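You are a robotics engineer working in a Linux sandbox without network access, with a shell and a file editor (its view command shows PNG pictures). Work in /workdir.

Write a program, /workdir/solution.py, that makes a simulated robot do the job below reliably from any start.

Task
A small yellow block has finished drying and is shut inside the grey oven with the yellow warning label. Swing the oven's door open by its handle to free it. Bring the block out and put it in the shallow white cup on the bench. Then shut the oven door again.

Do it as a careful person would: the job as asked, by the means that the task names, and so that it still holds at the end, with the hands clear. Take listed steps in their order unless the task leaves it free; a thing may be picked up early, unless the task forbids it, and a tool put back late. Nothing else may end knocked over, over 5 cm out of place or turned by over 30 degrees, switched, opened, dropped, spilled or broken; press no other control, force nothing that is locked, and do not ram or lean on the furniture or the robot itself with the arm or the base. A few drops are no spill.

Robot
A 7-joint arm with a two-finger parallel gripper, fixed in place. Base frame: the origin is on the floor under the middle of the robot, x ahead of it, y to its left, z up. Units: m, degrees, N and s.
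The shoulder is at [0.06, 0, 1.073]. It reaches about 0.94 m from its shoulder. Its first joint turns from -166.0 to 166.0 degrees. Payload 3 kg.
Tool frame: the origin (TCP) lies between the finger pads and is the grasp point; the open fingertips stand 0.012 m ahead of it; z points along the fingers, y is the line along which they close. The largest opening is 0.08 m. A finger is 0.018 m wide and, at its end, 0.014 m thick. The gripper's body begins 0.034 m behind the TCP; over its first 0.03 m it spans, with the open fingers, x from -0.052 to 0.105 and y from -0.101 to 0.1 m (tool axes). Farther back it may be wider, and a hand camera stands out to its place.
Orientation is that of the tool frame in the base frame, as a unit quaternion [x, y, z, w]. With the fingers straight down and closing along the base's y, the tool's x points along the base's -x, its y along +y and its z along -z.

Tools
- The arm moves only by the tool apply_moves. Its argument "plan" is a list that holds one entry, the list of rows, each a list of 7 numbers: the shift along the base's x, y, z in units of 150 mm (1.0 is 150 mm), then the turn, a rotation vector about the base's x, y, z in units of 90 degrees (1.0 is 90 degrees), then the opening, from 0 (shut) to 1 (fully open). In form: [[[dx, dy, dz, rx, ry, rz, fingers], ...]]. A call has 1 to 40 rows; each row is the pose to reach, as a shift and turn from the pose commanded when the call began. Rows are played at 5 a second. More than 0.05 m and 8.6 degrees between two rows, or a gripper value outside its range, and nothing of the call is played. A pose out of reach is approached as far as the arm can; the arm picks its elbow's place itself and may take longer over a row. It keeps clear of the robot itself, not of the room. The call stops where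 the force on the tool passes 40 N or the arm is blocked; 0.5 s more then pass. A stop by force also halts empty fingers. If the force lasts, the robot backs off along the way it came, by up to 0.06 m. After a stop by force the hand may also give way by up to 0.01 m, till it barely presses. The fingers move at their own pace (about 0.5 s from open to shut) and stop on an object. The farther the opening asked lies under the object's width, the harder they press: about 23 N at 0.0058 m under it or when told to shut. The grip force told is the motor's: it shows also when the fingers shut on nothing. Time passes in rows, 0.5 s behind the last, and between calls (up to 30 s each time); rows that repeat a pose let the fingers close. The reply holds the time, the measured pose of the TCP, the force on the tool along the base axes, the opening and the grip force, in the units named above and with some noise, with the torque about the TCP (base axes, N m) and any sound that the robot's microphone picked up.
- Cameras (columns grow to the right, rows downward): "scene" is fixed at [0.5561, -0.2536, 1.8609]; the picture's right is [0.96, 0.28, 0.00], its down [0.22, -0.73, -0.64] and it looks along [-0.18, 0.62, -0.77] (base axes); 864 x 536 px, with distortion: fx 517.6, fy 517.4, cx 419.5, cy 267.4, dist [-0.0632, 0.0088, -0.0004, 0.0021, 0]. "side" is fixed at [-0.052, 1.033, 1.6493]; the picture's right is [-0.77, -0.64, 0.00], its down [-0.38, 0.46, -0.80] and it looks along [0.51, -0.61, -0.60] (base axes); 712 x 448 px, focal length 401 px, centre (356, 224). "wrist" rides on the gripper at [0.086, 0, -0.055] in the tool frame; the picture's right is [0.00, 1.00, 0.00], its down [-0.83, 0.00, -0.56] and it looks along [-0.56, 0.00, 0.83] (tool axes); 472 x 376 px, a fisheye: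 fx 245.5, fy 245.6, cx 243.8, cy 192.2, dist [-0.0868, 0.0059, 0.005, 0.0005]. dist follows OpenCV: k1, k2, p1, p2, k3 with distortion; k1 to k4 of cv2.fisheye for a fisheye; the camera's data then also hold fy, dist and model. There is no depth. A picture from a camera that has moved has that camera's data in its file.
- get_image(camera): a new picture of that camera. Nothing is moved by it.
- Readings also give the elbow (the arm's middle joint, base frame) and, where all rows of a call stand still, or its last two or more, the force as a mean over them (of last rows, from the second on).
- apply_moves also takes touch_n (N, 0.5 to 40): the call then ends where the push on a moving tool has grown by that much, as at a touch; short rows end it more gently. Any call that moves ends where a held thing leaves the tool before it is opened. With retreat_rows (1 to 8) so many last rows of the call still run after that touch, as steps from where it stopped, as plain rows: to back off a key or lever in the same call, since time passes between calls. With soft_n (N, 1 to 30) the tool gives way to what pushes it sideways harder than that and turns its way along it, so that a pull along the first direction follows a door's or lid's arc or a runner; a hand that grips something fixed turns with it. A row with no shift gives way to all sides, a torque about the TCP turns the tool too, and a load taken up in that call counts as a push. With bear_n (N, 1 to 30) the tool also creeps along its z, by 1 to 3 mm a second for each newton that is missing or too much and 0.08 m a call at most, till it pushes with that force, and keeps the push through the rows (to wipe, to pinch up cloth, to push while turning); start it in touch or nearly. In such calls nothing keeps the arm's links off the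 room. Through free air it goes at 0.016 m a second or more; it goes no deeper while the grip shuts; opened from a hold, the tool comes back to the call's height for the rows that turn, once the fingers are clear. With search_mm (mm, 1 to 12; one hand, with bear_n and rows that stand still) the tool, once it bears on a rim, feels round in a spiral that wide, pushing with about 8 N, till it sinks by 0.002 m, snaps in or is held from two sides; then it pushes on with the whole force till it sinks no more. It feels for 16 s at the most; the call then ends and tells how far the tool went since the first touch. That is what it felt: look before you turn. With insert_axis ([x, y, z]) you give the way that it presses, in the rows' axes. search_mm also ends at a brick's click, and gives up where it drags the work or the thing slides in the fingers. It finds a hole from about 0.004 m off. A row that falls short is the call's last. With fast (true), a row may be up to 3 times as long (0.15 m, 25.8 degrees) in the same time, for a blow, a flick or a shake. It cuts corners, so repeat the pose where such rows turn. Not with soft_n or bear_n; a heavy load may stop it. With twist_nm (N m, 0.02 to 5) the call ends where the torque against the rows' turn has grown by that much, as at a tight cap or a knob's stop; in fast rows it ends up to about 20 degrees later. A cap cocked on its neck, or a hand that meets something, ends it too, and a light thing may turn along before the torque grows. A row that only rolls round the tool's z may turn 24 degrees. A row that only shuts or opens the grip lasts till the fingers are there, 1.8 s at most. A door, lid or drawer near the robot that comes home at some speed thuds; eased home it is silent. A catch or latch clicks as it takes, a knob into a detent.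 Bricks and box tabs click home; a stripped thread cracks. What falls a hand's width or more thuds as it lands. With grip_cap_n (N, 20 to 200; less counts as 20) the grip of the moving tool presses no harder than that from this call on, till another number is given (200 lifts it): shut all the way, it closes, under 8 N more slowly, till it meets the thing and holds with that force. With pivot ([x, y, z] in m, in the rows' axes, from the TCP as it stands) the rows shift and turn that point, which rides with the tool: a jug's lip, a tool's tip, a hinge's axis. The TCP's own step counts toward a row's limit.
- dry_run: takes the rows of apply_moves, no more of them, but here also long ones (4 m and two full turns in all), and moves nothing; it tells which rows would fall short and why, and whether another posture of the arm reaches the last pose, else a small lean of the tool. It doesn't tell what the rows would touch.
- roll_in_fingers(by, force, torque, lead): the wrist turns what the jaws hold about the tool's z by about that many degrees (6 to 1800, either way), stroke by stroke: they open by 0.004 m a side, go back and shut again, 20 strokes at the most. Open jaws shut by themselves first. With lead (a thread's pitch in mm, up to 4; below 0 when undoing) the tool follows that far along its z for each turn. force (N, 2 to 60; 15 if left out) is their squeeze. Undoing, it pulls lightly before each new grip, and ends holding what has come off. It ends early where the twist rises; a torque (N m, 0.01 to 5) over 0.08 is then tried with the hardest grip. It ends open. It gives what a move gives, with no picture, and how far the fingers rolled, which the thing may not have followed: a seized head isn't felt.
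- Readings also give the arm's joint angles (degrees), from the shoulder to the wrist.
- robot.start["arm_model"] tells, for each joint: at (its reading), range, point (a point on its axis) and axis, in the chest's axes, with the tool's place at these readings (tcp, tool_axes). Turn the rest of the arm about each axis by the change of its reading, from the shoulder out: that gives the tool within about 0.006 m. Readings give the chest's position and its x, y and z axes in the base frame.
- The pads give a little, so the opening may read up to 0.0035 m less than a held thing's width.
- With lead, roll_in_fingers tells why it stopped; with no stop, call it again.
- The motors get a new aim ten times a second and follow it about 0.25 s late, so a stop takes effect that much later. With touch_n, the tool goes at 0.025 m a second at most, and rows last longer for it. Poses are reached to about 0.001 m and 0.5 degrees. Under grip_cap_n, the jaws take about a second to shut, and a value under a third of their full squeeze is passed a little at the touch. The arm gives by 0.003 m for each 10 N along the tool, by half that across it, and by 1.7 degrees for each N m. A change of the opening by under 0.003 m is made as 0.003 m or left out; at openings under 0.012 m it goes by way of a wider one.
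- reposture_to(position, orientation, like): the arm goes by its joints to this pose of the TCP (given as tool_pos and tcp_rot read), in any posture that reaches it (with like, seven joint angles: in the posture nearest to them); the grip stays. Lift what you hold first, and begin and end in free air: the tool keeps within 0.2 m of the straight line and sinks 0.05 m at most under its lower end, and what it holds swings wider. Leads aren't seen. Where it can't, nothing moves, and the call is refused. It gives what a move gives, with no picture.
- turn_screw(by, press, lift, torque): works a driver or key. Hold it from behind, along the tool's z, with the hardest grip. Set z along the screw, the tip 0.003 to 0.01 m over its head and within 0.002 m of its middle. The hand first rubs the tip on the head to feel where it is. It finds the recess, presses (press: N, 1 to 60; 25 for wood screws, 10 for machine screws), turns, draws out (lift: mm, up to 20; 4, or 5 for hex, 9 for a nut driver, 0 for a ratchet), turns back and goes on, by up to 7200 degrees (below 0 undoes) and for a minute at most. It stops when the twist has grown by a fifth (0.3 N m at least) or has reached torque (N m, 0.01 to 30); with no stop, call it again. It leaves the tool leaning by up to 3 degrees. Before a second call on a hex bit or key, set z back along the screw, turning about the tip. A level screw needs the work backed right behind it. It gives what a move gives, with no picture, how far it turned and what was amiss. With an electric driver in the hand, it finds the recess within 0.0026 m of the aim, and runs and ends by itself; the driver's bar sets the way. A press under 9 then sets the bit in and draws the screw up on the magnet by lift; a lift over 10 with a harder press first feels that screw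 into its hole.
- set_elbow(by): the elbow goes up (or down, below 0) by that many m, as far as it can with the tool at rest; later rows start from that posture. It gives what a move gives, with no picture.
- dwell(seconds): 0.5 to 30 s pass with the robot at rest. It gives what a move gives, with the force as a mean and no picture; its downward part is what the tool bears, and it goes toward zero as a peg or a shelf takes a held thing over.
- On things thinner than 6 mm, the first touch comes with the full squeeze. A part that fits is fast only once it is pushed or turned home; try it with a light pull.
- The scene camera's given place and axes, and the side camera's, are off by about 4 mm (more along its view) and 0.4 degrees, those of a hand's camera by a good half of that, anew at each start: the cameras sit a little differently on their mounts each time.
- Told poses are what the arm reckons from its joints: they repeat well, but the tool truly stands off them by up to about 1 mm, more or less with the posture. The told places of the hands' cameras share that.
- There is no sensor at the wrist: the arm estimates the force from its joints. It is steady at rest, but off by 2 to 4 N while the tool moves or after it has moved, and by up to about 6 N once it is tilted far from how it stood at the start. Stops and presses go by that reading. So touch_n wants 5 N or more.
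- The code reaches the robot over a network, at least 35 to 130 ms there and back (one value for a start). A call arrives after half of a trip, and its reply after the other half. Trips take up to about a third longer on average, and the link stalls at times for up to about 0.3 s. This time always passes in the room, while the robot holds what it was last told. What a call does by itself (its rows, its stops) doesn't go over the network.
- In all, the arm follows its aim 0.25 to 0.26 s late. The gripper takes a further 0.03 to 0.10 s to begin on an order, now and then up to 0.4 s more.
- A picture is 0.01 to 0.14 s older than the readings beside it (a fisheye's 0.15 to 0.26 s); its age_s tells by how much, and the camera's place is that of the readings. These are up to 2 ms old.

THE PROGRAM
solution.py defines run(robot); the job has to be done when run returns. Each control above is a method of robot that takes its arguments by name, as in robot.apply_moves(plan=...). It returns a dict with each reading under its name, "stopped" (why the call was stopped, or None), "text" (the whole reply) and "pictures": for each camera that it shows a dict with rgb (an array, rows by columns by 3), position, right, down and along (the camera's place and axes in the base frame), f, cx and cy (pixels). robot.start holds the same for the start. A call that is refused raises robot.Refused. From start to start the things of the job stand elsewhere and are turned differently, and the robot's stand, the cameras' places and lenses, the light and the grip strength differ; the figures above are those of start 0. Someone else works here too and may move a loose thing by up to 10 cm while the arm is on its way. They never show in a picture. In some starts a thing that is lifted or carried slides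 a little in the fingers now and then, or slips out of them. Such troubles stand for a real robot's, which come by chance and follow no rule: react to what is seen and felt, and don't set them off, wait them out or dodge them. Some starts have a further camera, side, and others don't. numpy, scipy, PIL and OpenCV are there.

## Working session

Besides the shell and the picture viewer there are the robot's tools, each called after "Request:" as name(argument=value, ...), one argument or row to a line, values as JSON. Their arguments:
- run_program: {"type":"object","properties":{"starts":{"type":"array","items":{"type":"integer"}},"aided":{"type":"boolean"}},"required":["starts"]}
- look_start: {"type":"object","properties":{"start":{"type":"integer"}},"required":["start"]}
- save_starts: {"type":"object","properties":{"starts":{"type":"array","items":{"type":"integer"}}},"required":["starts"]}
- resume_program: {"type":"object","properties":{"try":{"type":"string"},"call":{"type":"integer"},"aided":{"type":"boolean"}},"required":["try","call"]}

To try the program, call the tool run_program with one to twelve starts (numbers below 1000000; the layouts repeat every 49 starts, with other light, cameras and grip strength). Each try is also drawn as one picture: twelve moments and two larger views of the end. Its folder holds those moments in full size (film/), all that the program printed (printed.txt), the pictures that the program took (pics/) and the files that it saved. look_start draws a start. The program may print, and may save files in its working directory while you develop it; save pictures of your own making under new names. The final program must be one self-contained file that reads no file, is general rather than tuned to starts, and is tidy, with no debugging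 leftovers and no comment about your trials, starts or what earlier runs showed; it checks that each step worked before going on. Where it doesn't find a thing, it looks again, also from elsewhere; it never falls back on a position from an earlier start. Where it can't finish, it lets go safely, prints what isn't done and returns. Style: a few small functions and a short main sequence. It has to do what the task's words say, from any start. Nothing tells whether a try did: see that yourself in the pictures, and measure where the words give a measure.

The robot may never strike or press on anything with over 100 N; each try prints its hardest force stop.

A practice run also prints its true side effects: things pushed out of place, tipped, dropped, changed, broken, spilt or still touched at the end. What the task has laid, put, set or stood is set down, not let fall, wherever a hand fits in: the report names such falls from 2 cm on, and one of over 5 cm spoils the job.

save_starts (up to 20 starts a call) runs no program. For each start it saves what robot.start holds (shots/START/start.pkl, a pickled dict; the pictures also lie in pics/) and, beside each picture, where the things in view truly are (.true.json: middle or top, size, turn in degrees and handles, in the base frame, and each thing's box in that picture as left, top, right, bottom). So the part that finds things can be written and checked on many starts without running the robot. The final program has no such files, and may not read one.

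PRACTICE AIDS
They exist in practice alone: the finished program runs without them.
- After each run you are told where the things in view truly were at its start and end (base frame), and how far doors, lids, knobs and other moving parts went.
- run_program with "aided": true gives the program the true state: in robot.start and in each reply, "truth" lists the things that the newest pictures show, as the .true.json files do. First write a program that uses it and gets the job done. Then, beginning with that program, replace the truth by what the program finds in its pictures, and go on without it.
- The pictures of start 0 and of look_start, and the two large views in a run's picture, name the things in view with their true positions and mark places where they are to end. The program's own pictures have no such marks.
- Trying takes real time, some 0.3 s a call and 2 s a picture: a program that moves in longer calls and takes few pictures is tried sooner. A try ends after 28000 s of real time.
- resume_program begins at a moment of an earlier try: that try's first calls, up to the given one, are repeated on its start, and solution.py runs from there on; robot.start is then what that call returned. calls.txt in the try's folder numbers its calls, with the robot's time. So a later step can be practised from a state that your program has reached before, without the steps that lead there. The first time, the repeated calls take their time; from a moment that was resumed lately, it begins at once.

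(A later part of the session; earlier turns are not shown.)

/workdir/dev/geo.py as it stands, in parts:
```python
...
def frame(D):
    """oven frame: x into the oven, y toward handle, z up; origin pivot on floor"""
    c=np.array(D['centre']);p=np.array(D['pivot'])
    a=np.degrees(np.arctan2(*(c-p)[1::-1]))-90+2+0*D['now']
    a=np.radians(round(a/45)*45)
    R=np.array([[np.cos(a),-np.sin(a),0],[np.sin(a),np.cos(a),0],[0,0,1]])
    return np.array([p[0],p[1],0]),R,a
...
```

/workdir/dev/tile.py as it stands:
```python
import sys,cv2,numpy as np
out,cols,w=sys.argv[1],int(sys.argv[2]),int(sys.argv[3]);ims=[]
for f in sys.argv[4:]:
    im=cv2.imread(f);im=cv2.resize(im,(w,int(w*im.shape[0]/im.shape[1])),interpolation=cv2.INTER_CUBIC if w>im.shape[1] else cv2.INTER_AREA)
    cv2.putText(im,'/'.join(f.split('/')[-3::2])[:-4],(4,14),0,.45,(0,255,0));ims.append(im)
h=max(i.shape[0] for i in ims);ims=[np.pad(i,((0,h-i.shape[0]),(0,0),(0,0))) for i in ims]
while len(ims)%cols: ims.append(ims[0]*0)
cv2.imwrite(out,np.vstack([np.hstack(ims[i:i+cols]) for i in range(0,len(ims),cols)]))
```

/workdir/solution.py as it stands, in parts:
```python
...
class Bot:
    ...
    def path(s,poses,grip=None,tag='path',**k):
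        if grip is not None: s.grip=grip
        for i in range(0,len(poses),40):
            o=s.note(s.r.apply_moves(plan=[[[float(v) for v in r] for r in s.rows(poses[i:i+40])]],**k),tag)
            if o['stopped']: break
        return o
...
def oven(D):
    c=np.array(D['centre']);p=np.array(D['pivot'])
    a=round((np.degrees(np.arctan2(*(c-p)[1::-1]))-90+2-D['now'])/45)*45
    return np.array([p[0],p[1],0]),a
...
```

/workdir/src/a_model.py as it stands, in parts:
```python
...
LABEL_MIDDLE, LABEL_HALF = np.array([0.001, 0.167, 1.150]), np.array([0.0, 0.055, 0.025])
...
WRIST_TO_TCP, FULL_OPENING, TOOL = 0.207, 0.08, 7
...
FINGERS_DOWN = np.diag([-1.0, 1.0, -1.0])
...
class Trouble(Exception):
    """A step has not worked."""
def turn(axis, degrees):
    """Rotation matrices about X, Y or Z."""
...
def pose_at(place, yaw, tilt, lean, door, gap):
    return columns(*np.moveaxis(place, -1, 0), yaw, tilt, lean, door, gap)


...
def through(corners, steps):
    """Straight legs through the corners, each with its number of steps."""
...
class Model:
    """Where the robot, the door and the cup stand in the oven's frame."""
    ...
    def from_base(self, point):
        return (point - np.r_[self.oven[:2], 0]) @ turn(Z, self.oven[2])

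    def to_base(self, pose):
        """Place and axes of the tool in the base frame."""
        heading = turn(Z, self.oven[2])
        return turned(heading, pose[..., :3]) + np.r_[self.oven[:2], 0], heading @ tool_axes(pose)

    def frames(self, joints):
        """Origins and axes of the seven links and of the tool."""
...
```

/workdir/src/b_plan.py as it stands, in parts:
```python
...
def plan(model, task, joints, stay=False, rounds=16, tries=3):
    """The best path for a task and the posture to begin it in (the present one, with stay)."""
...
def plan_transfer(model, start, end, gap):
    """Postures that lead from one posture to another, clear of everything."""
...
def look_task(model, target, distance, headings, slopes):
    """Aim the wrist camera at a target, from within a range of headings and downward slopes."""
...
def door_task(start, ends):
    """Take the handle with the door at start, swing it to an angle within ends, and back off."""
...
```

View /workdir/start0/pics/000_scene.png

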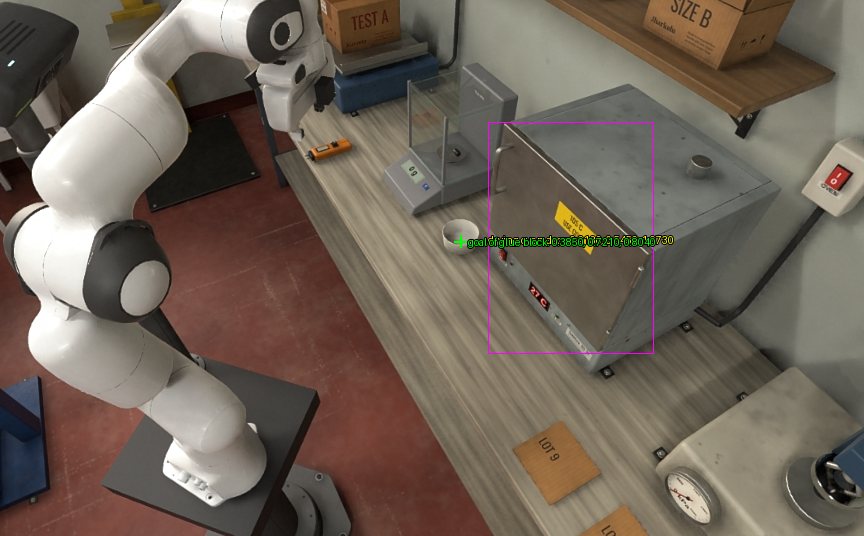

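View /workdir/dev/t.png

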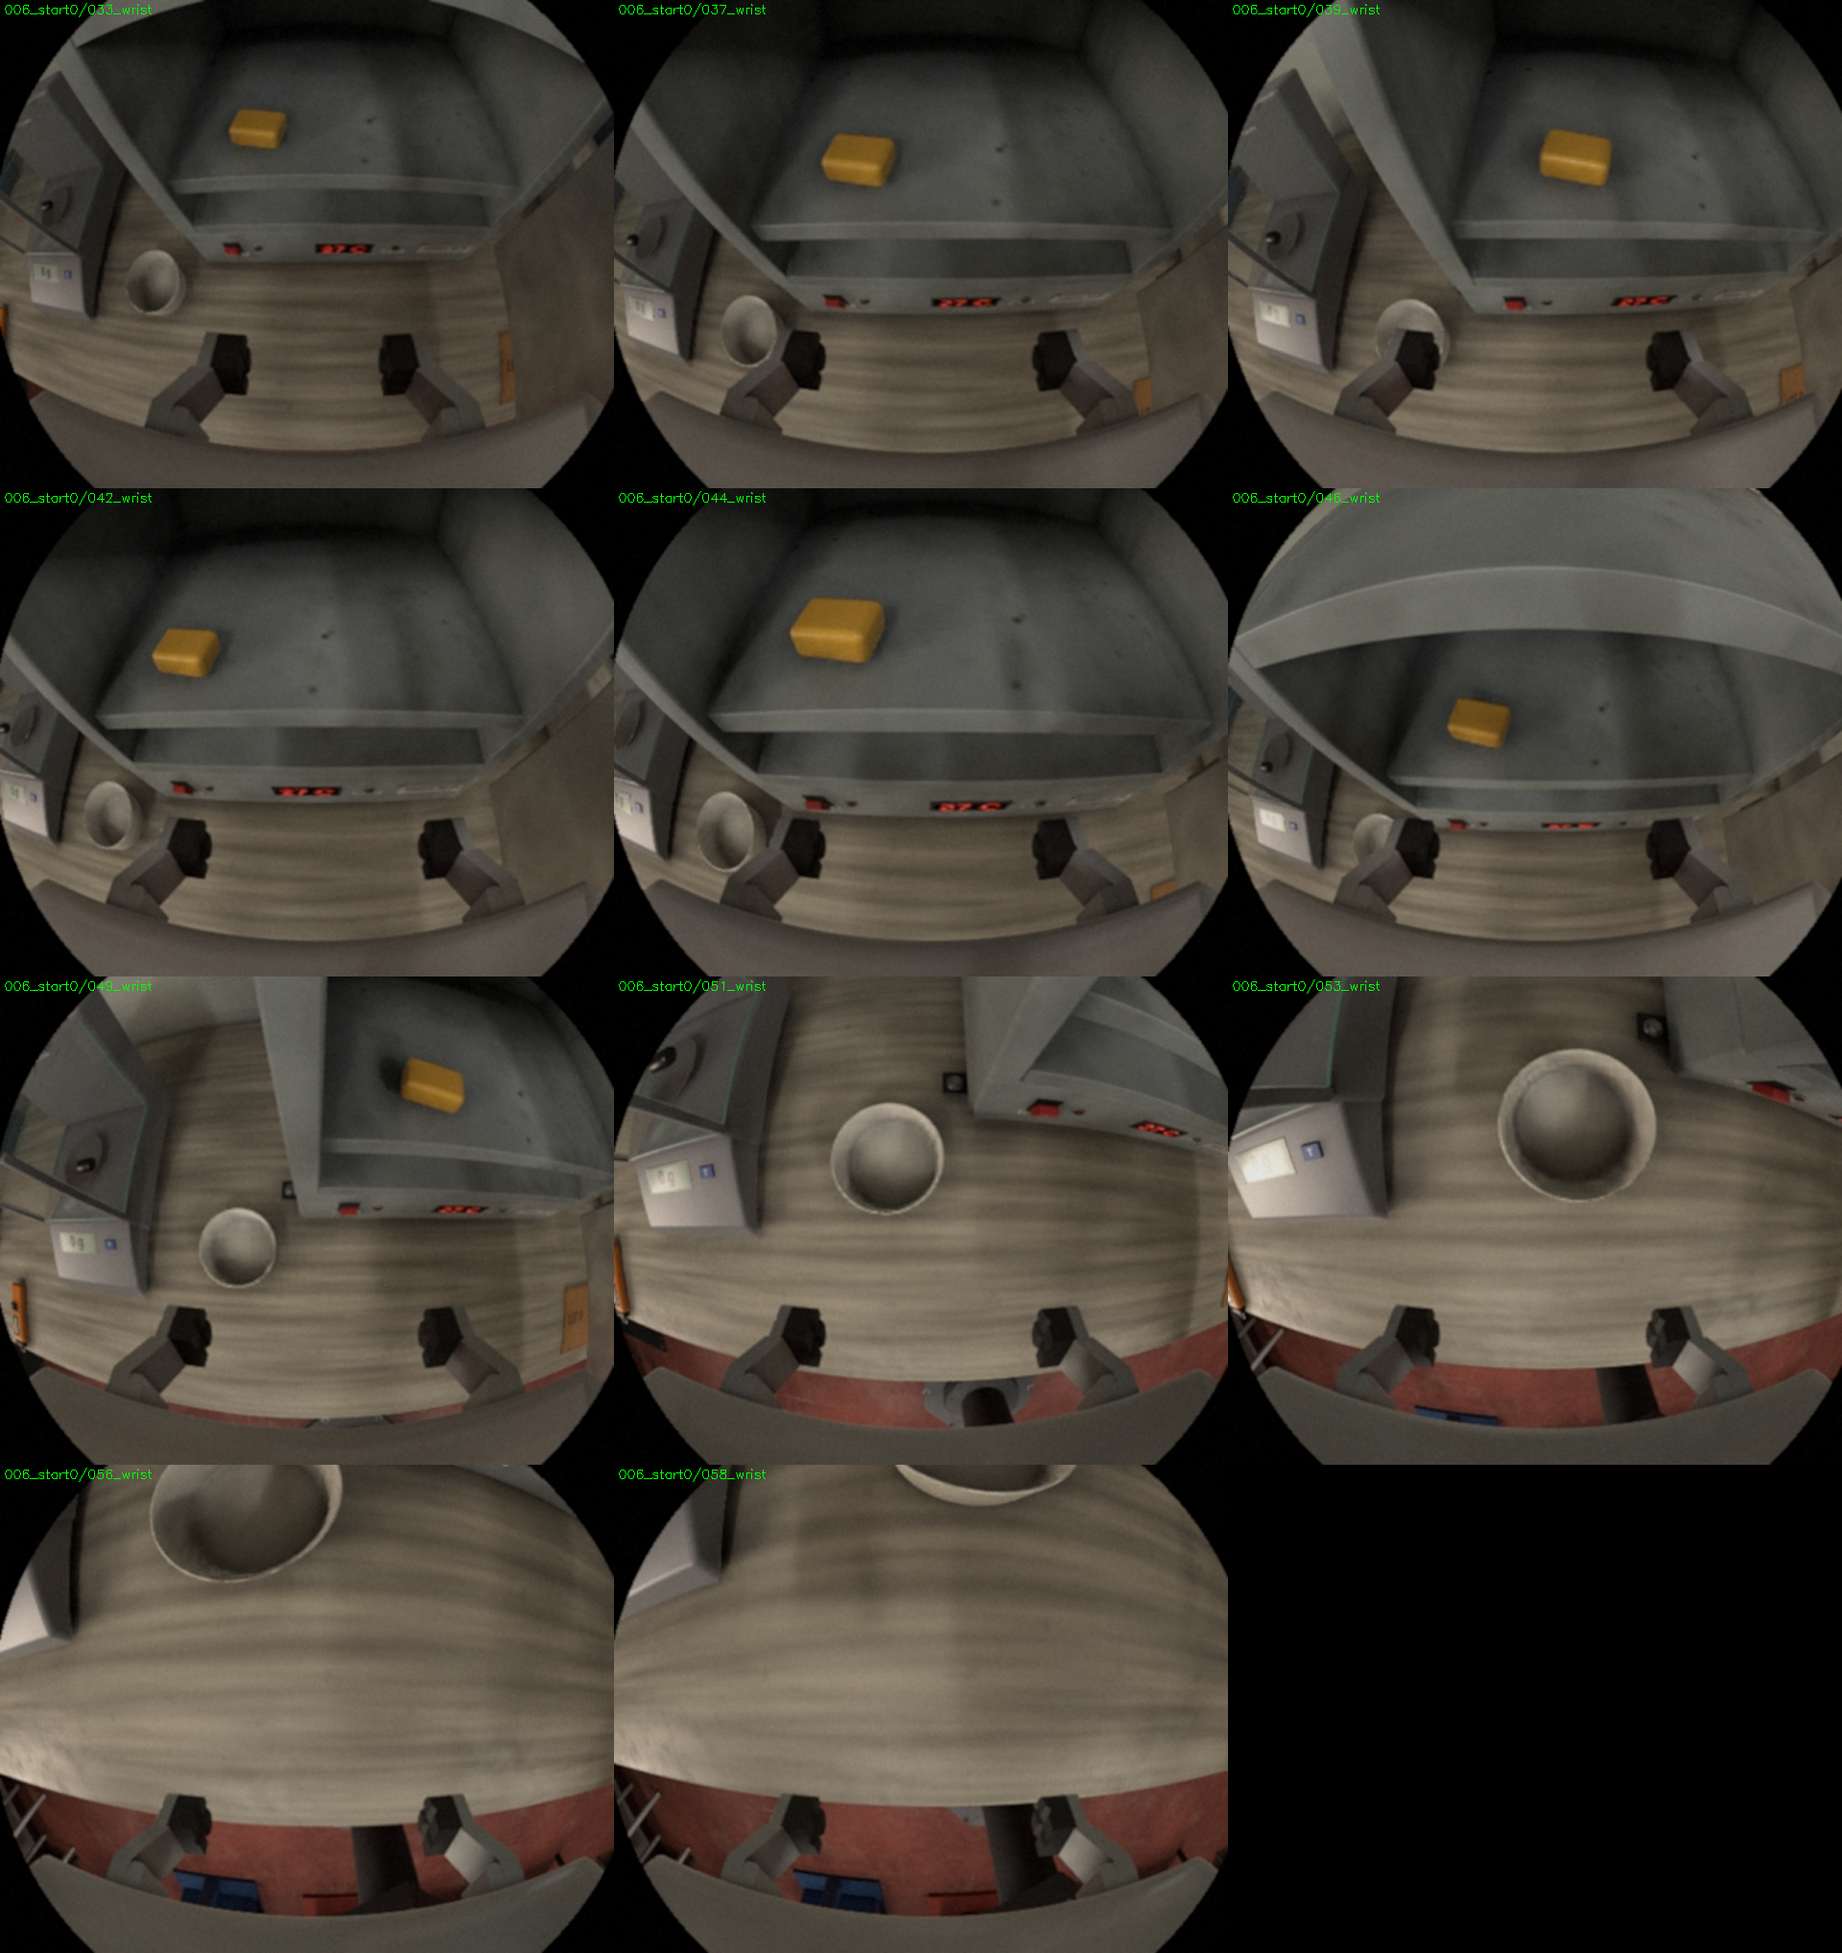

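```bash
cd /workdir; cat > src/d_arm.py <<'EOF'
# ---------------------------------------------------------------- moving

class Arm:
    """The robot, driven by poses in the oven's frame."""

    def __init__(self, robot):
        start = robot.start
        self.robot = robot
        self.model = Model(np.add(start["chest position"], start["arm_model"]["point"][0]))
        self.cameras = list(start["pictures"])
        self.gap = FULL_OPENING
        self.note(start)

    def note(self, reply):
        self.joints = np.array(reply["joint angles"], float)
        self.width, self.stopped = reply["gripper_width"], reply.get("stopped")
        self.force = np.array(reply["ft_force"])
        self.measured = np.array(reply["tool_pos"]), Rotation.from_quat(reply["tcp_rot"])
        self.aim = self.measured

    def pose(self):
        place, axes = self.measured
        attitude = turn(Z, -self.model.oven[2]) @ axes.as_matrix() @ FINGERS_DOWN
        yaw, pitch, lean = Rotation.from_matrix(attitude).as_euler("ZYX", degrees=True)
        return pose_at(self.model.from_base(place), yaw, -pitch, lean, self.model.door, self.gap)

    def play(self, aims, gripping=False, **options):
        """Play one row for each aim. A hand that grips the door stands off its aim a little."""
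        place, axes = self.aim
        rows = [[*(p - place) / 0.15, *(a * axes.inv()).as_rotvec(degrees=True) / 90,
                 self.gap / FULL_OPENING] for p, a in aims]
        self.note(self.robot.apply_moves(plan=[np.array(rows).tolist()], **options))
        if gripping and not self.stopped:
            self.aim = aims[-1]

    def drive(self, path, stride=0.025, **options):
        """Go through the poses in straight legs; tell whether the end was reached."""
        aims = [self.aim]
        for place, axes in zip(*self.model.to_base(np.atleast_2d(path))):
            last_place, last_axes = aims[-1]
            swing = (Rotation.from_matrix(axes) * last_axes.inv()).as_rotvec()
            count = int(max(np.linalg.norm(place - last_place) / stride, np.linalg.norm(swing) / 0.1)) + 1
            aims += [(last_place + share * (place - last_place), Rotation.from_rotvec(share * swing) * last_axes)
                     for share in np.arange(1, count + 1) / count]
        for first in range(1, len(aims), 40):
            self.play(aims[first:first + 40], **options)
            if self.stopped:
                return False
        return True

    def go(self, path, stride=0.025):
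        if not self.drive(path, stride):
            raise Trouble(f"the arm was stopped on its way: {self.stopped}")

    def set_gap(self, gap, **options):
        self.gap = gap
        self.play([self.aim] * 3, **options)

    def transfer(self, joints):
        """Go to a posture through free air, in steps so short that the arm keeps to the plan."""
        corners = plan_transfer(self.model, self.joints, joints, max(self.gap, self.width))
        steps = [int(np.abs(b - a).max() / 35) + 1 for a, b in zip(corners, corners[1:])]
        heading = turn(Z, self.model.oven[2])
        for posture in through(corners, steps)[1:]:
            places, axes = self.model.frames(posture)
            self.note(self.robot.reposture_to(
                position=(heading @ places[TOOL] + np.r_[self.model.oven[:2], 0]).tolist(),
                orientation=Rotation.from_matrix(heading @ axes[TOOL]).as_quat().tolist(),
                like=posture.tolist()))
            if self.stopped:
                raise Trouble(f"the arm was stopped on its way: {self.stopped}")

    def picture(self, camera):
        return self.robot.get_image(camera=camera)["pictures"][camera]


EOF
cat > dev/spy.py <<'EOF'
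# ---- practice only
import pickle, time
np.set_printoptions(precision=4, suppress=True, linewidth=200)
class Spy:
    def __init__(s, r):
        s.r = r; s.start = r.start; s.Refused = r.Refused; s.log = []; s.truth = {}; s.keep('start', {}, r.start)
    def keep(s, name, k, o):
        for t in o.get('truth') or []: s.truth[t['name']] = t
        s.log.append((name, k, dict(o), time.process_time()))
    def __getattr__(s, name):
        def f(**k):
            try: o = getattr(s.r, name)(**k)
            except s.Refused as e:
                print('REFUSED', len(s.log), name, str(e)[:200]); s.log.append((name, k, {'refused': str(e)}, time.process_time())); raise
            s.keep(name, k, o)
            if o.get('stopped'): print('STOP', len(s.log) - 1, name, o['stopped'][:150])
            return o
        return f
    def save(s): pickle.dump(s.log, open('log.pkl', 'wb'))
def true_oven(D):
    c = np.array(D['centre']); p = np.array(D['pivot'])
    return np.array([p[0], p[1], round((np.degrees(np.arctan2(*(c - p)[1::-1])) - 90 + 2 - D['now']) / 45) * 45])
EOF
cat > dev/e4.py <<'EOF'
def visit(arm, task):
    p = plan(arm.model, task, arm.joints, rounds=8)
    arm.transfer(p.joints)
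    return p
def swing(arm, ends):
    m = arm.model
    p = plan(m, door_task(m.door, ends), arm.joints)
    arm.transfer(p.joints)
    arm.set_gap(0.04); arm.picture('wrist')
    arm.go(p.path[:3], 0.01)
    arm.set_gap(0.0, gripping=True); w = arm.width; F = []
    for i in range(3, 19, 4):
        arm.drive(p.path[i:i + 4], 0.015, gripping=True); F.append(round(np.linalg.norm(arm.force)))
    m.door = p.numbers[0]
    arm.set_gap(0.04); arm.go(p.path[19:]); arm.picture('wrist'); arm.set_gap(0.08)
    print('door', p.numbers.round(2), 'cost %.1f' % p.cost, w, F)
def run(robot):
    robot = Spy(robot); arm = Arm(robot); m = arm.model
    try:
        m.oven = true_oven(robot.truth['drying oven door'])
        if 'glue cup' in robot.truth: m.cup = m.from_base(np.array(robot.truth['glue cup']['top']))
        visit(arm, look_task(m, LABEL_MIDDLE, (0.2, 0.3), (-50, -20), (20, 50))); arm.picture('wrist')
        visit(arm, look_task(m, LABEL_MIDDLE, (0.2, 0.3), (15, 45), (20, 50))); arm.picture('wrist')
        visit(arm, look_task(m, np.array([-.1, .55, .82]), (0.35, 0.5), (-40, 60), (55, 90))); arm.picture('wrist')
        swing(arm, (80, 100))
        visit(arm, look_task(m, np.array([.1, .21, 1.03]), (0.22, 0.34), (-25, 25), (20, 45))); arm.picture('wrist')
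        b = robot.truth.get('glue block')
        if b: print('BLOCK', m.from_base(np.array(b['centre'])), (b['yaw'] - m.oven[2] + 90) % 180 - 90, b['size'], b.get('tilt'))
        for c in arm.cameras:
            if c != 'wrist': arm.picture(c)
        print('time', robot.log[-3][2].get('time'), 'calls', len(robot.log), 'cpu %.0f' % time.process_time())
    finally: robot.save()
EOF
cat src/a_model.py src/b_plan.py src/d_arm.py dev/spy.py dev/e4.py > solution.py
```

```text
(no output)
```

Request:
run_program(
  starts=[1,2,3],
  aided=true,
)

```text
start 1: the program ran to its end; ended at 56 s after 33 calls; force stops 0; side effects: none; picture: runs/008_start1/film.png
truly, at the start (base frame, m): drying oven door middle [0.869, 0.152, 1.073], turned to 0.0 degrees (shut 0.0, open 110.0); glue cup top [0.802, 0.45, 0.804], turned 108.0 degrees
truly, at the end (base frame, m): drying oven door middle [0.652, -0.09, 1.073], turned to 99.9 degrees (shut 0.0, open 110.0); glue block middle [1.051, 0.001, 1.032], turned -85.0 degrees; glue cup top [0.802, 0.45, 0.804], turned 108.0 degrees; drying oven power switch middle [0.873, 0.3, 0.864], turned to -12.0 degrees (shut -12.0, open 12.0)
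truly, parts that move: drying oven door turns from 0 (shut) to 110 (open) degrees: 0 at the start, 0 to 99.9 on the way, 99.9 at the end; small made-up carton front flap turns from 0 (shut) to 150 (open) degrees: 100 at the start, 100 to 100 on the way, 100 at the end; drying oven power switch turns from -12 (shut) to 12 (open) degrees: -12 at the start, -12 to -12 on the way, -12 at the end; sample balance side door slides from 0 (shut) to 108 (open) mm: 0 at the start, 0 to 0 on the way, 0 at the end; sample balance tare button slides from 0 (shut) to 2 (open) mm: -0 at the start, -0 to -0 on the way, -0 at the end
door [100.     1.18  53.3   45.68  52.98  12.02   6.07  -2.81] cost 1.1 0.0119 [3, 2, 1, 3]
BLOCK [0.189 0.061 1.032] -85.0 [0.05, 0.035, 0.025] 0
time None calls 34 cpu 11

start 2: the program ran to its end; ended at 63 s after 35 calls; force stops 0; side effects: none; picture: runs/008_start2/film.png
truly, at the start (base frame, m): drying oven door middle [0.769, 0.202, 1.073], turned to 0.0 degrees (shut 0.0, open 110.0); glue cup top [0.675, 0.452, 0.804], turned -148.0 degrees
truly, at the end (base frame, m): drying oven door middle [0.552, -0.04, 1.073], turned to 100.0 degrees (shut 0.0, open 110.0); glue block middle [0.959, 0.189, 1.032], turned 56.0 degrees; glue cup top [0.675, 0.452, 0.804], turned -148.0 degrees; drying oven power switch middle [0.773, 0.35, 0.864], turned to -12.0 degrees (shut -12.0, open 12.0); glue cup middle [0.675, 0.452, 0.823], turned -148.0 degrees
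truly, parts that move: drying oven door turns from 0 (shut) to 110 (open) degrees: 0 at the start, 0 to 100 on the way, 100 at the end; small made-up carton front flap turns from 0 (shut) to 150 (open) degrees: 100 at the start, 100 to 100 on the way, 100 at the end; drying oven power switch turns from -12 (shut) to 12 (open) degrees: -12 at the start, -12 to -12 on the way, -12 at the end; sample balance side door slides from 0 (shut) to 108 (open) mm: 0 at the start, 0 to 0 on the way, 0 at the end; sample balance tare button slides from 0 (shut) to 2 (open) mm: -0 at the start, -0 to -0 on the way, -0 at the end
door [100.     1.18  43.18  41.46  43.35  14.6   10.8    4.64] cost 1.2 0.0121 [3, 7, 2, 1]
BLOCK [0.197 0.199 1.032] 56.0 [0.05, 0.035, 0.025] 0
time None calls 36 cpu 11

start 3: the program ran to its end; ended at 56 s after 33 calls; force stops 0; side effects: none; picture: runs/008_start3/film.png
truly, at the start (base frame, m): drying oven door middle [0.769, 0.152, 1.073], turned to 0.0 degrees (shut 0.0, open 110.0); glue cup top [0.679, 0.479, 0.804], turned -66.0 degrees
truly, at the end (base frame, m): drying oven door middle [0.552, -0.09, 1.073], turned to 100.0 degrees (shut 0.0, open 110.0); glue block middle [0.938, 0.234, 1.032], turned 25.0 degrees; glue cup top [0.679, 0.479, 0.804], turned -66.0 degrees; drying oven power switch middle [0.773, 0.3, 0.864], turned to -12.0 degrees (shut -12.0, open 12.0)
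truly, parts that move: drying oven door turns from 0 (shut) to 110 (open) degrees: 0 at the start, 0 to 100 on the way, 100 at the end; small made-up carton front flap turns from 0 (shut) to 150 (open) degrees: 100 at the start, 100 to 100 on the way, 100 at the end; drying oven power switch turns from -12 (shut) to 12 (open) degrees: -12 at the start, -12 to -12 on the way, -12 at the end; sample balance side door slides from 0 (shut) to 108 (open) mm: 0 at the start, 0 to 0 on the way, 0 at the end; sample balance tare button slides from 0 (shut) to 2 (open) mm: -0 at the start, -0 to -0 on the way, -0 at the end
door [100.     1.18  38.55  37.74  38.62   8.09   4.26   2.37] cost 1.0 0.012 [2, 1, 1, 3]
BLOCK [0.176 0.294 1.032] 25.0 [0.05, 0.035, 0.025] 0
time None calls 34 cpu 11
```

Request:
run_program(
  starts=[4,5,6,7,8,9,10,11,12,13,14,15],
  aided=true,
)

```text
start 4: the program ran to its end; ended at 55 s after 34 calls; force stops 0; side effects: none; picture: runs/009_start4/film.png
truly, at the start (base frame, m): drying oven door middle [0.819, 0.152, 1.073], turned to 0.0 degrees (shut 0.0, open 110.0); glue cup top [0.622, 0.335, 0.804], turned 53.0 degrees
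truly, at the end (base frame, m): drying oven door middle [0.602, -0.09, 1.073], turned to 100.0 degrees (shut 0.0, open 110.0); glue block middle [0.952, 0.021, 1.032], turned 159.0 degrees; glue cup top [0.622, 0.335, 0.804], turned 53.0 degrees; drying oven power switch middle [0.823, 0.3, 0.864], turned to -12.0 degrees (shut -12.0, open 12.0); glue cup middle [0.622, 0.335, 0.823], turned 53.0 degrees
truly, parts that move: drying oven door turns from 0 (shut) to 110 (open) degrees: 0 at the start, 0 to 100 on the way, 100 at the end; drying oven power switch turns from -12 (shut) to 12 (open) degrees: -12 at the start, -12 to -12 on the way, -12 at the end; sample balance side door slides from 0 (shut) to 108 (open) mm: 0 at the start, 0 to 0 on the way, 0 at the end; sample balance tare button slides from 0 (shut) to 2 (open) mm: -0 at the start, -0 to -0 on the way, -0 at the end
door [100.     1.18  46.45  42.64  46.78  14.17   6.2    2.38] cost 1.1 0.0119 [4, 6, 8, 8]
BLOCK [0.14  0.081 1.032] -21.0 [0.05, 0.035, 0.025] 0
time None calls 35 cpu 10

start 5: the program ran to its end; ended at 58 s after 35 calls; force stops 0; side effects: none; picture: runs/009_start5/film.png
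truly, at the start (base frame, m): drying oven door middle [0.869, 0.202, 1.073], turned to 0.0 degrees (shut 0.0, open 110.0); glue cup top [0.648, 0.496, 0.804], turned -155.0 degrees
truly, at the end (base frame, m): drying oven door middle [0.652, -0.04, 1.073], turned to 99.8 degrees (shut 0.0, open 110.0); glue block middle [1.109, 0.13, 1.032], turned -37.0 degrees; glue cup top [0.648, 0.496, 0.804], turned -155.0 degrees; drying oven power switch middle [0.873, 0.35, 0.864], turned to -12.0 degrees (shut -12.0, open 12.0)
truly, parts that move: drying oven door turns from 0 (shut) to 110 (open) degrees: 0 at the start, 0 to 99.8 on the way, 99.8 at the end; drying oven power switch turns from -12 (shut) to 12 (open) degrees: -12 at the start, -12 to -12 on the way, -12 at the end; small made-up carton front flap turns from 0 (shut) to 150 (open) degrees: 100 at the start, 100 to 100 on the way, 100 at the end; sample balance side door slides from 0 (shut) to 108 (open) mm: 0 at the start, 0 to 0 on the way, 0 at the end; sample balance tare button slides from 0 (shut) to 2 (open) mm: -0 at the start, -0 to -0 on the way, -0 at the end
door [100.     1.18  56.33  45.05  55.42  13.33   8.52   0.19] cost 1.1 0.012 [5, 8, 4, 3]
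BLOCK [0.247 0.14  1.032] -37.0 [0.05, 0.035, 0.025] 0
time None calls 36 cpu 10

start 6: the program crashed; ended at 3 s after 1 calls; force stops 0; side effects: none; picture: runs/009_start6/film.png
truly, at the start (base frame, m): drying oven door middle [0.33, 0.687, 1.073], turned to 0.0 degrees (shut 0.0, open 110.0); glue cup top [-0.004, 0.751, 0.804], turned 155.0 degrees
truly, at the end (base frame, m): drying oven door middle [0.33, 0.687, 1.073], turned to 0.0 degrees (shut 0.0, open 110.0); glue cup top [-0.004, 0.751, 0.804], turned 155.0 degrees
truly, parts that move: drying oven door turns from 0 (shut) to 110 (open) degrees: 0 at the start, 0 to 0 on the way, 0 at the end
REFUSED 1 reposture_to it found no way there; nothing moved
Traceback (most recent call last):
  File "solution.py", line 483, in run
    visit(arm, look_task(m, LABEL_MIDDLE, (0.2, 0.3), (-50, -20), (20, 50))); arm.picture('wrist')
    ~~~~~^^^^^^^^^^^^^^^^^^^^^^^^^^^^^^^^^^^^^^^^^^^^^^^^^^^^^^^^^^^^^^^^^^^
  File "solution.py", line 464, in visit
    arm.transfer(p.joints)
    ~~~~~~~~~~~~^^^^^^^^^^
  File "solution.py", line 429, in transfer
    self.note(self.robot.reposture_to(
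              ~~~~~~~~~~~~~~~~~~~~~~~^
  File "solution.py", line 451, in f
    try: o = getattr(s.r, name)(**k)
             ~~~~~~~~~~~~~~~~~~^^^^^
Refused: it found no way there; nothing moved

start 7: the program ran to its end; ended at 52 s after 33 calls; force stops 0; side effects: none; picture: runs/009_start7/film.png
truly, at the start (base frame, m): drying oven door middle [0.683, 0.404, 1.073], turned to 0.0 degrees (shut 0.0, open 110.0); glue cup top [0.37, 0.421, 0.804], turned -44.0 degrees
truly, at the end (base frame, m): drying oven door middle [0.672, 0.106, 1.073], turned to 89.2 degrees (shut 0.0, open 110.0); glue block middle [0.787, 0.476, 1.032], turned 34.0 degrees; glue cup top [0.37, 0.421, 0.804], turned -44.0 degrees; drying oven power switch middle [0.582, 0.511, 0.864], turned to -12.0 degrees (shut -12.0, open 12.0)
truly, parts that move: drying oven door turns from 0 (shut) to 110 (open) degrees: 0 at the start, 0 to 89.2 on the way, 89.2 at the end; drying oven power switch turns from -12 (shut) to 12 (open) degrees: -12 at the start, -12 to -12 on the way, -12 at the end; sample balance side door slides from 0 (shut) to 108 (open) mm: 0 at the start, 0 to 0 on the way, 0 at the end; sample balance tare button slides from 0 (shut) to 2 (open) mm: -0 at the start, -0 to -0 on the way, -0 at the end
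door [ 89.24   1.18  42.88  43.2   42.87   2.87  -4.5  -12.7 ] cost 1.4 0.012 [4, 7, 4, 3]
BLOCK [0.1308 0.1902 1.032 ] -11.0 [0.05, 0.035, 0.025] 0
time None calls 34 cpu 10

start 8: the program ran to its end; ended at 55 s after 36 calls; force stops 0; side effects: none; picture: runs/009_start8/film.png
truly, at the start (base frame, m): drying oven door middle [0.619, -0.048, 1.073], turned to 0.0 degrees (shut 0.0, open 110.0); glue cup top [0.56, 0.231, 0.804], turned 0.0 degrees
truly, at the end (base frame, m): drying oven door middle [0.402, -0.291, 1.073], turned to 100.1 degrees (shut 0.0, open 110.0); glue block middle [0.716, 0.034, 1.032], turned -150.0 degrees; glue cup top [0.56, 0.231, 0.804], turned 0.0 degrees; drying oven power switch middle [0.623, 0.1, 0.864], turned to -12.0 degrees (shut -12.0, open 12.0)
truly, parts that move: drying oven door turns from 0 (shut) to 110 (open) degrees: 0 at the start, 0 to 100.1 on the way, 100.1 at the end; small made-up carton front flap turns from 0 (shut) to 150 (open) degrees: 100 at the start, 100 to 100 on the way, 100 at the end; drying oven power switch turns from -12 (shut) to 12 (open) degrees: -12 at the start, -12 to -12 on the way, -12 at the end; sample balance side door slides from 0 (shut) to 108 (open) mm: 0 at the start, 0 to 0 on the way, 0 at the end; sample balance tare button slides from 0 (shut) to 2 (open) mm: -0 at the start, -0 to -0 on the way, -0 at the end
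door [100.     1.18  29.58  29.36  29.61   6.77   7.42   1.32] cost 1.3 0.012 [4, 5, 5, 1]
BLOCK [0.104 0.294 1.032] 30.0 [0.05, 0.035, 0.025] 0
time None calls 37 cpu 10

start 9: the program ran to its end; ended at 53 s after 34 calls; force stops 0; side effects: none; picture: runs/009_start9/film.png
truly, at the start (base frame, m): drying oven door middle [0.613, 0.262, 1.073], turned to 0.0 degrees (shut 0.0, open 110.0); glue cup top [0.288, 0.482, 0.804], turned 50.0 degrees
truly, at the end (base frame, m): drying oven door middle [0.603, -0.038, 1.073], turned to 89.8 degrees (shut 0.0, open 110.0); glue block middle [0.605, 0.381, 1.032], turned 4.0 degrees; glue cup top [0.288, 0.482, 0.804], turned 50.0 degrees; drying oven power switch middle [0.511, 0.37, 0.864], turned to -12.0 degrees (shut -12.0, open 12.0)
truly, parts that move: drying oven door turns from 0 (shut) to 110 (open) degrees: 0 at the start, 0 to 89.8 on the way, 89.8 at the end; drying oven power switch turns from -12 (shut) to 12 (open) degrees: -12 at the start, -12 to -12 on the way, -12 at the end; sample balance side door slides from 0 (shut) to 108 (open) mm: 0 at the start, 0 to 0 on the way, 0 at the end; sample balance tare button slides from 0 (shut) to 2 (open) mm: -0 at the start, -0 to -0 on the way, -0 at the end
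door [ 90.03   1.18  35.86  35.78  35.81   1.9    2.61 -11.69] cost 1.5 0.012 [3, 5, 8, 5]
BLOCK [0.0856 0.3019 1.032 ] -41.0 [0.05, 0.035, 0.025] 0
time None calls 35 cpu 10

start 10: the program ran to its end; ended at 58 s after 36 calls; force stops 0; side effects: none; picture: runs/009_start10/film.png
truly, at the start (base frame, m): drying oven door middle [0.669, -0.098, 1.073], turned to 0.0 degrees (shut 0.0, open 110.0); glue cup top [0.454, 0.104, 0.804], turned -33.0 degrees
truly, at the end (base frame, m): drying oven door middle [0.452, -0.34, 1.073], turned to 100.0 degrees (shut 0.0, open 110.0); glue block middle [0.782, -0.035, 1.032], turned -135.0 degrees; glue cup top [0.454, 0.104, 0.804], turned -33.0 degrees; drying oven power switch middle [0.673, 0.05, 0.864], turned to -12.0 degrees (shut -12.0, open 12.0); glue cup middle [0.454, 0.104, 0.823], turned -33.0 degrees
truly, parts that move: drying oven door turns from 0 (shut) to 110 (open) degrees: 0 at the start, 0 to 100 on the way, 100 at the end; small made-up carton front flap turns from 0 (shut) to 150 (open) degrees: 100 at the start, 100 to 100 on the way, 100 at the end; drying oven power switch turns from -12 (shut) to 12 (open) degrees: -12 at the start, -12 to -12 on the way, -12 at the end; sample balance side door slides from 0 (shut) to 108 (open) mm: 0 at the start, 0 to 0 on the way, 0 at the end; sample balance tare button slides from 0 (shut) to 2 (open) mm: -0 at the start, -0 to -0 on the way, -0 at the end
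door [100.     1.18  32.02  33.01  31.88   6.73   1.87   0.56] cost 1.2 0.0119 [6, 6, 3, 5]
BLOCK [0.12  0.275 1.032] 45.0 [0.05, 0.035, 0.025] 0
time None calls 37 cpu 10

start 11: the program ran to its end; ended at 53 s after 33 calls; force stops 0; side effects: none; picture: runs/009_start11/film.png
truly, at the start (base frame, m): drying oven door middle [0.869, 0.202, 1.073], turned to 0.0 degrees (shut 0.0, open 110.0); glue cup top [0.74, 0.425, 0.804], turned -79.0 degrees
truly, at the end (base frame, m): drying oven door middle [0.652, -0.04, 1.073], turned to 100.0 degrees (shut 0.0, open 110.0); glue block middle [1.007, 0.351, 1.032], turned 91.0 degrees; glue cup top [0.74, 0.425, 0.804], turned -79.0 degrees; drying oven power switch middle [0.873, 0.35, 0.864], turned to -12.0 degrees (shut -12.0, open 12.0); glue cup middle [0.74, 0.425, 0.823], turned -79.0 degrees
truly, parts that move: drying oven door turns from 0 (shut) to 110 (open) degrees: 0 at the start, 0 to 100 on the way, 100 at the end; drying oven power switch turns from -12 (shut) to 12 (open) degrees: -12 at the start, -12 to -12 on the way, -12 at the end; small made-up carton front flap turns from 0 (shut) to 150 (open) degrees: 100 at the start, 100 to 100 on the way, 100 at the end; sample balance side door slides from 0 (shut) to 108 (open) mm: 0 at the start, 0 to 0 on the way, 0 at the end; sample balance tare button slides from 0 (shut) to 2 (open) mm: -0 at the start, -0 to -0 on the way, -0 at the end
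door [100.     1.18  53.91  48.29  52.41  13.92   8.92   0.39] cost 1.1 0.0119 [5, 7, 8, 9]
BLOCK [0.145 0.361 1.032] -89.0 [0.05, 0.035, 0.025] 0
time None calls 34 cpu 10

start 12: the program ran to its end; ended at 59 s after 35 calls; force stops 0; side effects: none; picture: runs/009_start12/film.png
truly, at the start (base frame, m): drying oven door middle [0.819, 0.152, 1.073], turned to 0.0 degrees (shut 0.0, open 110.0); glue cup top [0.63, 0.514, 0.804], turned -11.0 degrees
truly, at the end (base frame, m): drying oven door middle [0.602, -0.09, 1.073], turned to 99.9 degrees (shut 0.0, open 110.0); glue block middle [1.067, 0.214, 1.032], turned 172.0 degrees; glue cup top [0.63, 0.514, 0.804], turned -11.0 degrees; drying oven power switch middle [0.823, 0.3, 0.864], turned to -12.0 degrees (shut -12.0, open 12.0)
truly, parts that move: drying oven door turns from 0 (shut) to 110 (open) degrees: 0 at the start, 0 to 100 on the way, 99.9 at the end; small made-up carton front flap turns from 0 (shut) to 150 (open) degrees: 100 at the start, 100 to 100 on the way, 100 at the end; drying oven power switch turns from -12 (shut) to 12 (open) degrees: -12 at the start, -12 to -12 on the way, -12 at the end; sample balance side door slides from 0 (shut) to 108 (open) mm: 0 at the start, 0 to 0 on the way, 0 at the end; sample balance tare button slides from 0 (shut) to 2 (open) mm: -0 at the start, -0 to -0 on the way, -0 at the end
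door [100.     1.18  46.55  43.39  45.96  14.4    4.76   1.88] cost 1.1 0.0118 [4, 4, 2, 3]
BLOCK [0.255 0.274 1.032] -8.0 [0.05, 0.035, 0.025] 0
time None calls 36 cpu 11

start 13: the program ran to its end; ended at 55 s after 33 calls; force stops 0; side effects: none; picture: runs/009_start13/film.png
truly, at the start (base frame, m): drying oven door middle [0.819, 0.102, 1.073], turned to 0.0 degrees (shut 0.0, open 110.0); glue cup top [0.605, 0.444, 0.804], turned 143.0 degrees
truly, at the end (base frame, m): drying oven door middle [0.602, -0.14, 1.073], turned to 99.8 degrees (shut 0.0, open 110.0); glue block middle [1.003, 0.197, 1.032], turned 81.0 degrees; glue cup top [0.605, 0.444, 0.804], turned 143.0 degrees; drying oven power switch middle [0.823, 0.25, 0.864], turned to -12.0 degrees (shut -12.0, open 12.0)
truly, parts that move: drying oven door turns from 0 (shut) to 110 (open) degrees: 0 at the start, 0 to 99.8 on the way, 99.8 at the end; small made-up carton front flap turns from 0 (shut) to 150 (open) degrees: 100 at the start, 100 to 100 on the way, 100 at the end; drying oven power switch turns from -12 (shut) to 12 (open) degrees: -12 at the start, -12 to -12 on the way, -12 at the end; sample balance side door slides from 0 (shut) to 108 (open) mm: 0 at the start, 0 to 0 on the way, 0 at the end; sample balance tare button slides from 0 (shut) to 2 (open) mm: -0 at the start, -0 to -0 on the way, -0 at the end
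door [100.     1.18  42.97  42.47  42.43   8.84   1.43  -2.62] cost 1.0 0.012 [2, 2, 2, 4]
BLOCK [0.191 0.307 1.032] 81.0 [0.05, 0.035, 0.025] 0
time None calls 34 cpu 11

start 14: the program ran to its end; ended at 53 s after 34 calls; force stops 0; side effects: none; picture: runs/009_start14/film.png
truly, at the start (base frame, m): drying oven door middle [0.613, 0.262, 1.073], turned to 0.0 degrees (shut 0.0, open 110.0); glue cup top [0.013, 0.559, 0.804], turned -60.0 degrees
truly, at the end (base frame, m): drying oven door middle [0.603, -0.038, 1.073], turned to 90.0 degrees (shut 0.0, open 110.0); glue block middle [0.606, 0.387, 1.032], turned 168.0 degrees; glue cup top [0.013, 0.559, 0.804], turned -60.0 degrees; drying oven power switch middle [0.511, 0.37, 0.864], turned to -12.0 degrees (shut -12.0, open 12.0)
truly, parts that move: drying oven door turns from 0 (shut) to 110 (open) degrees: 0 at the start, 0 to 90 on the way, 90 at the end; small made-up carton front flap turns from 0 (shut) to 150 (open) degrees: 100 at the start, 100 to 100 on the way, 100 at the end; drying oven power switch turns from -12 (shut) to 12 (open) degrees: -12 at the start, -12 to -12 on the way, -12 at the end; sample balance side door slides from 0 (shut) to 108 (open) mm: 0 at the start, 0 to 0 on the way, 0 at the end; sample balance tare button slides from 0 (shut) to 2 (open) mm: -0 at the start, -0 to -0 on the way, -0 at the end
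door [90.08  1.18 36.6  36.86 36.6   2.23  2.26 -9.97] cost 1.5 0.0119 [2, 3, 4, 3]
BLOCK [0.0905 0.3055 1.032 ] -57.0 [0.05, 0.035, 0.025] 0
time None calls 35 cpu 10

start 15: the program ran to its end; ended at 55 s after 33 calls; force stops 0; side effects: none; picture: runs/009_start15/film.png
truly, at the start (base frame, m): drying oven door middle [0.769, 0.152, 1.073], turned to 0.0 degrees (shut 0.0, open 110.0); glue cup top [0.567, 0.446, 0.804], turned -115.0 degrees
truly, at the end (base frame, m): drying oven door middle [0.552, -0.091, 1.073], turned to 100.1 degrees (shut 0.0, open 110.0); glue block middle [0.961, 0.03, 1.032], turned -50.0 degrees; glue cup top [0.567, 0.446, 0.804], turned -115.0 degrees; drying oven power switch middle [0.773, 0.3, 0.864], turned to -12.0 degrees (shut -12.0, open 12.0)
truly, parts that move: drying oven door turns from 0 (shut) to 110 (open) degrees: 0 at the start, 0 to 100.2 on the way, 100.1 at the end; small made-up carton front flap turns from 0 (shut) to 150 (open) degrees: 100 at the start, 100 to 100 on the way, 100 at the end; drying oven power switch turns from -12 (shut) to 12 (open) degrees: -12 at the start, -12 to -12 on the way, -12 at the end; sample balance side door slides from 0 (shut) to 108 (open) mm: 0 at the start, 0 to 0 on the way, 0 at the end; sample balance tare button slides from 0 (shut) to 2 (open) mm: -0 at the start, -0 to -0 on the way, -0 at the end
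door [100.     1.18  39.48  37.99  40.02   8.75   2.29   1.61] cost 1.0 0.012 [3, 4, 9, 7]
BLOCK [0.199 0.09  1.032] -50.0 [0.05, 0.035, 0.025] 0
time None calls 34 cpu 11
```

```bash
cd /workdir; ls runs/009_start5/pics | grep png | tr '\n' ' '; f=""; for r in 008_start1 009_start5 009_start11 009_start12; do f="$f $(ls runs/$r/pics/*wrist.png | tail -1)"; done;  python3 dev/tile.py dev/t.png 2 760 $f; cat runs/009_start5/calls.txt | tail -8
```

```text
000_scene.png 000_side.png 000_wrist.png 005_wrist.png 010_wrist.png 015_wrist.png 024_wrist.png 036_wrist.png 042_wrist.png 043_scene.png 044_side.png 28 50.8 s get_image
29 52.1 s apply_moves
30 55.2 s reposture_to
31 56.7 s reposture_to
32 58.3 s reposture_to
33 58.3 s get_image
34 58.4 s get_image
35 58.4 s get_image
```

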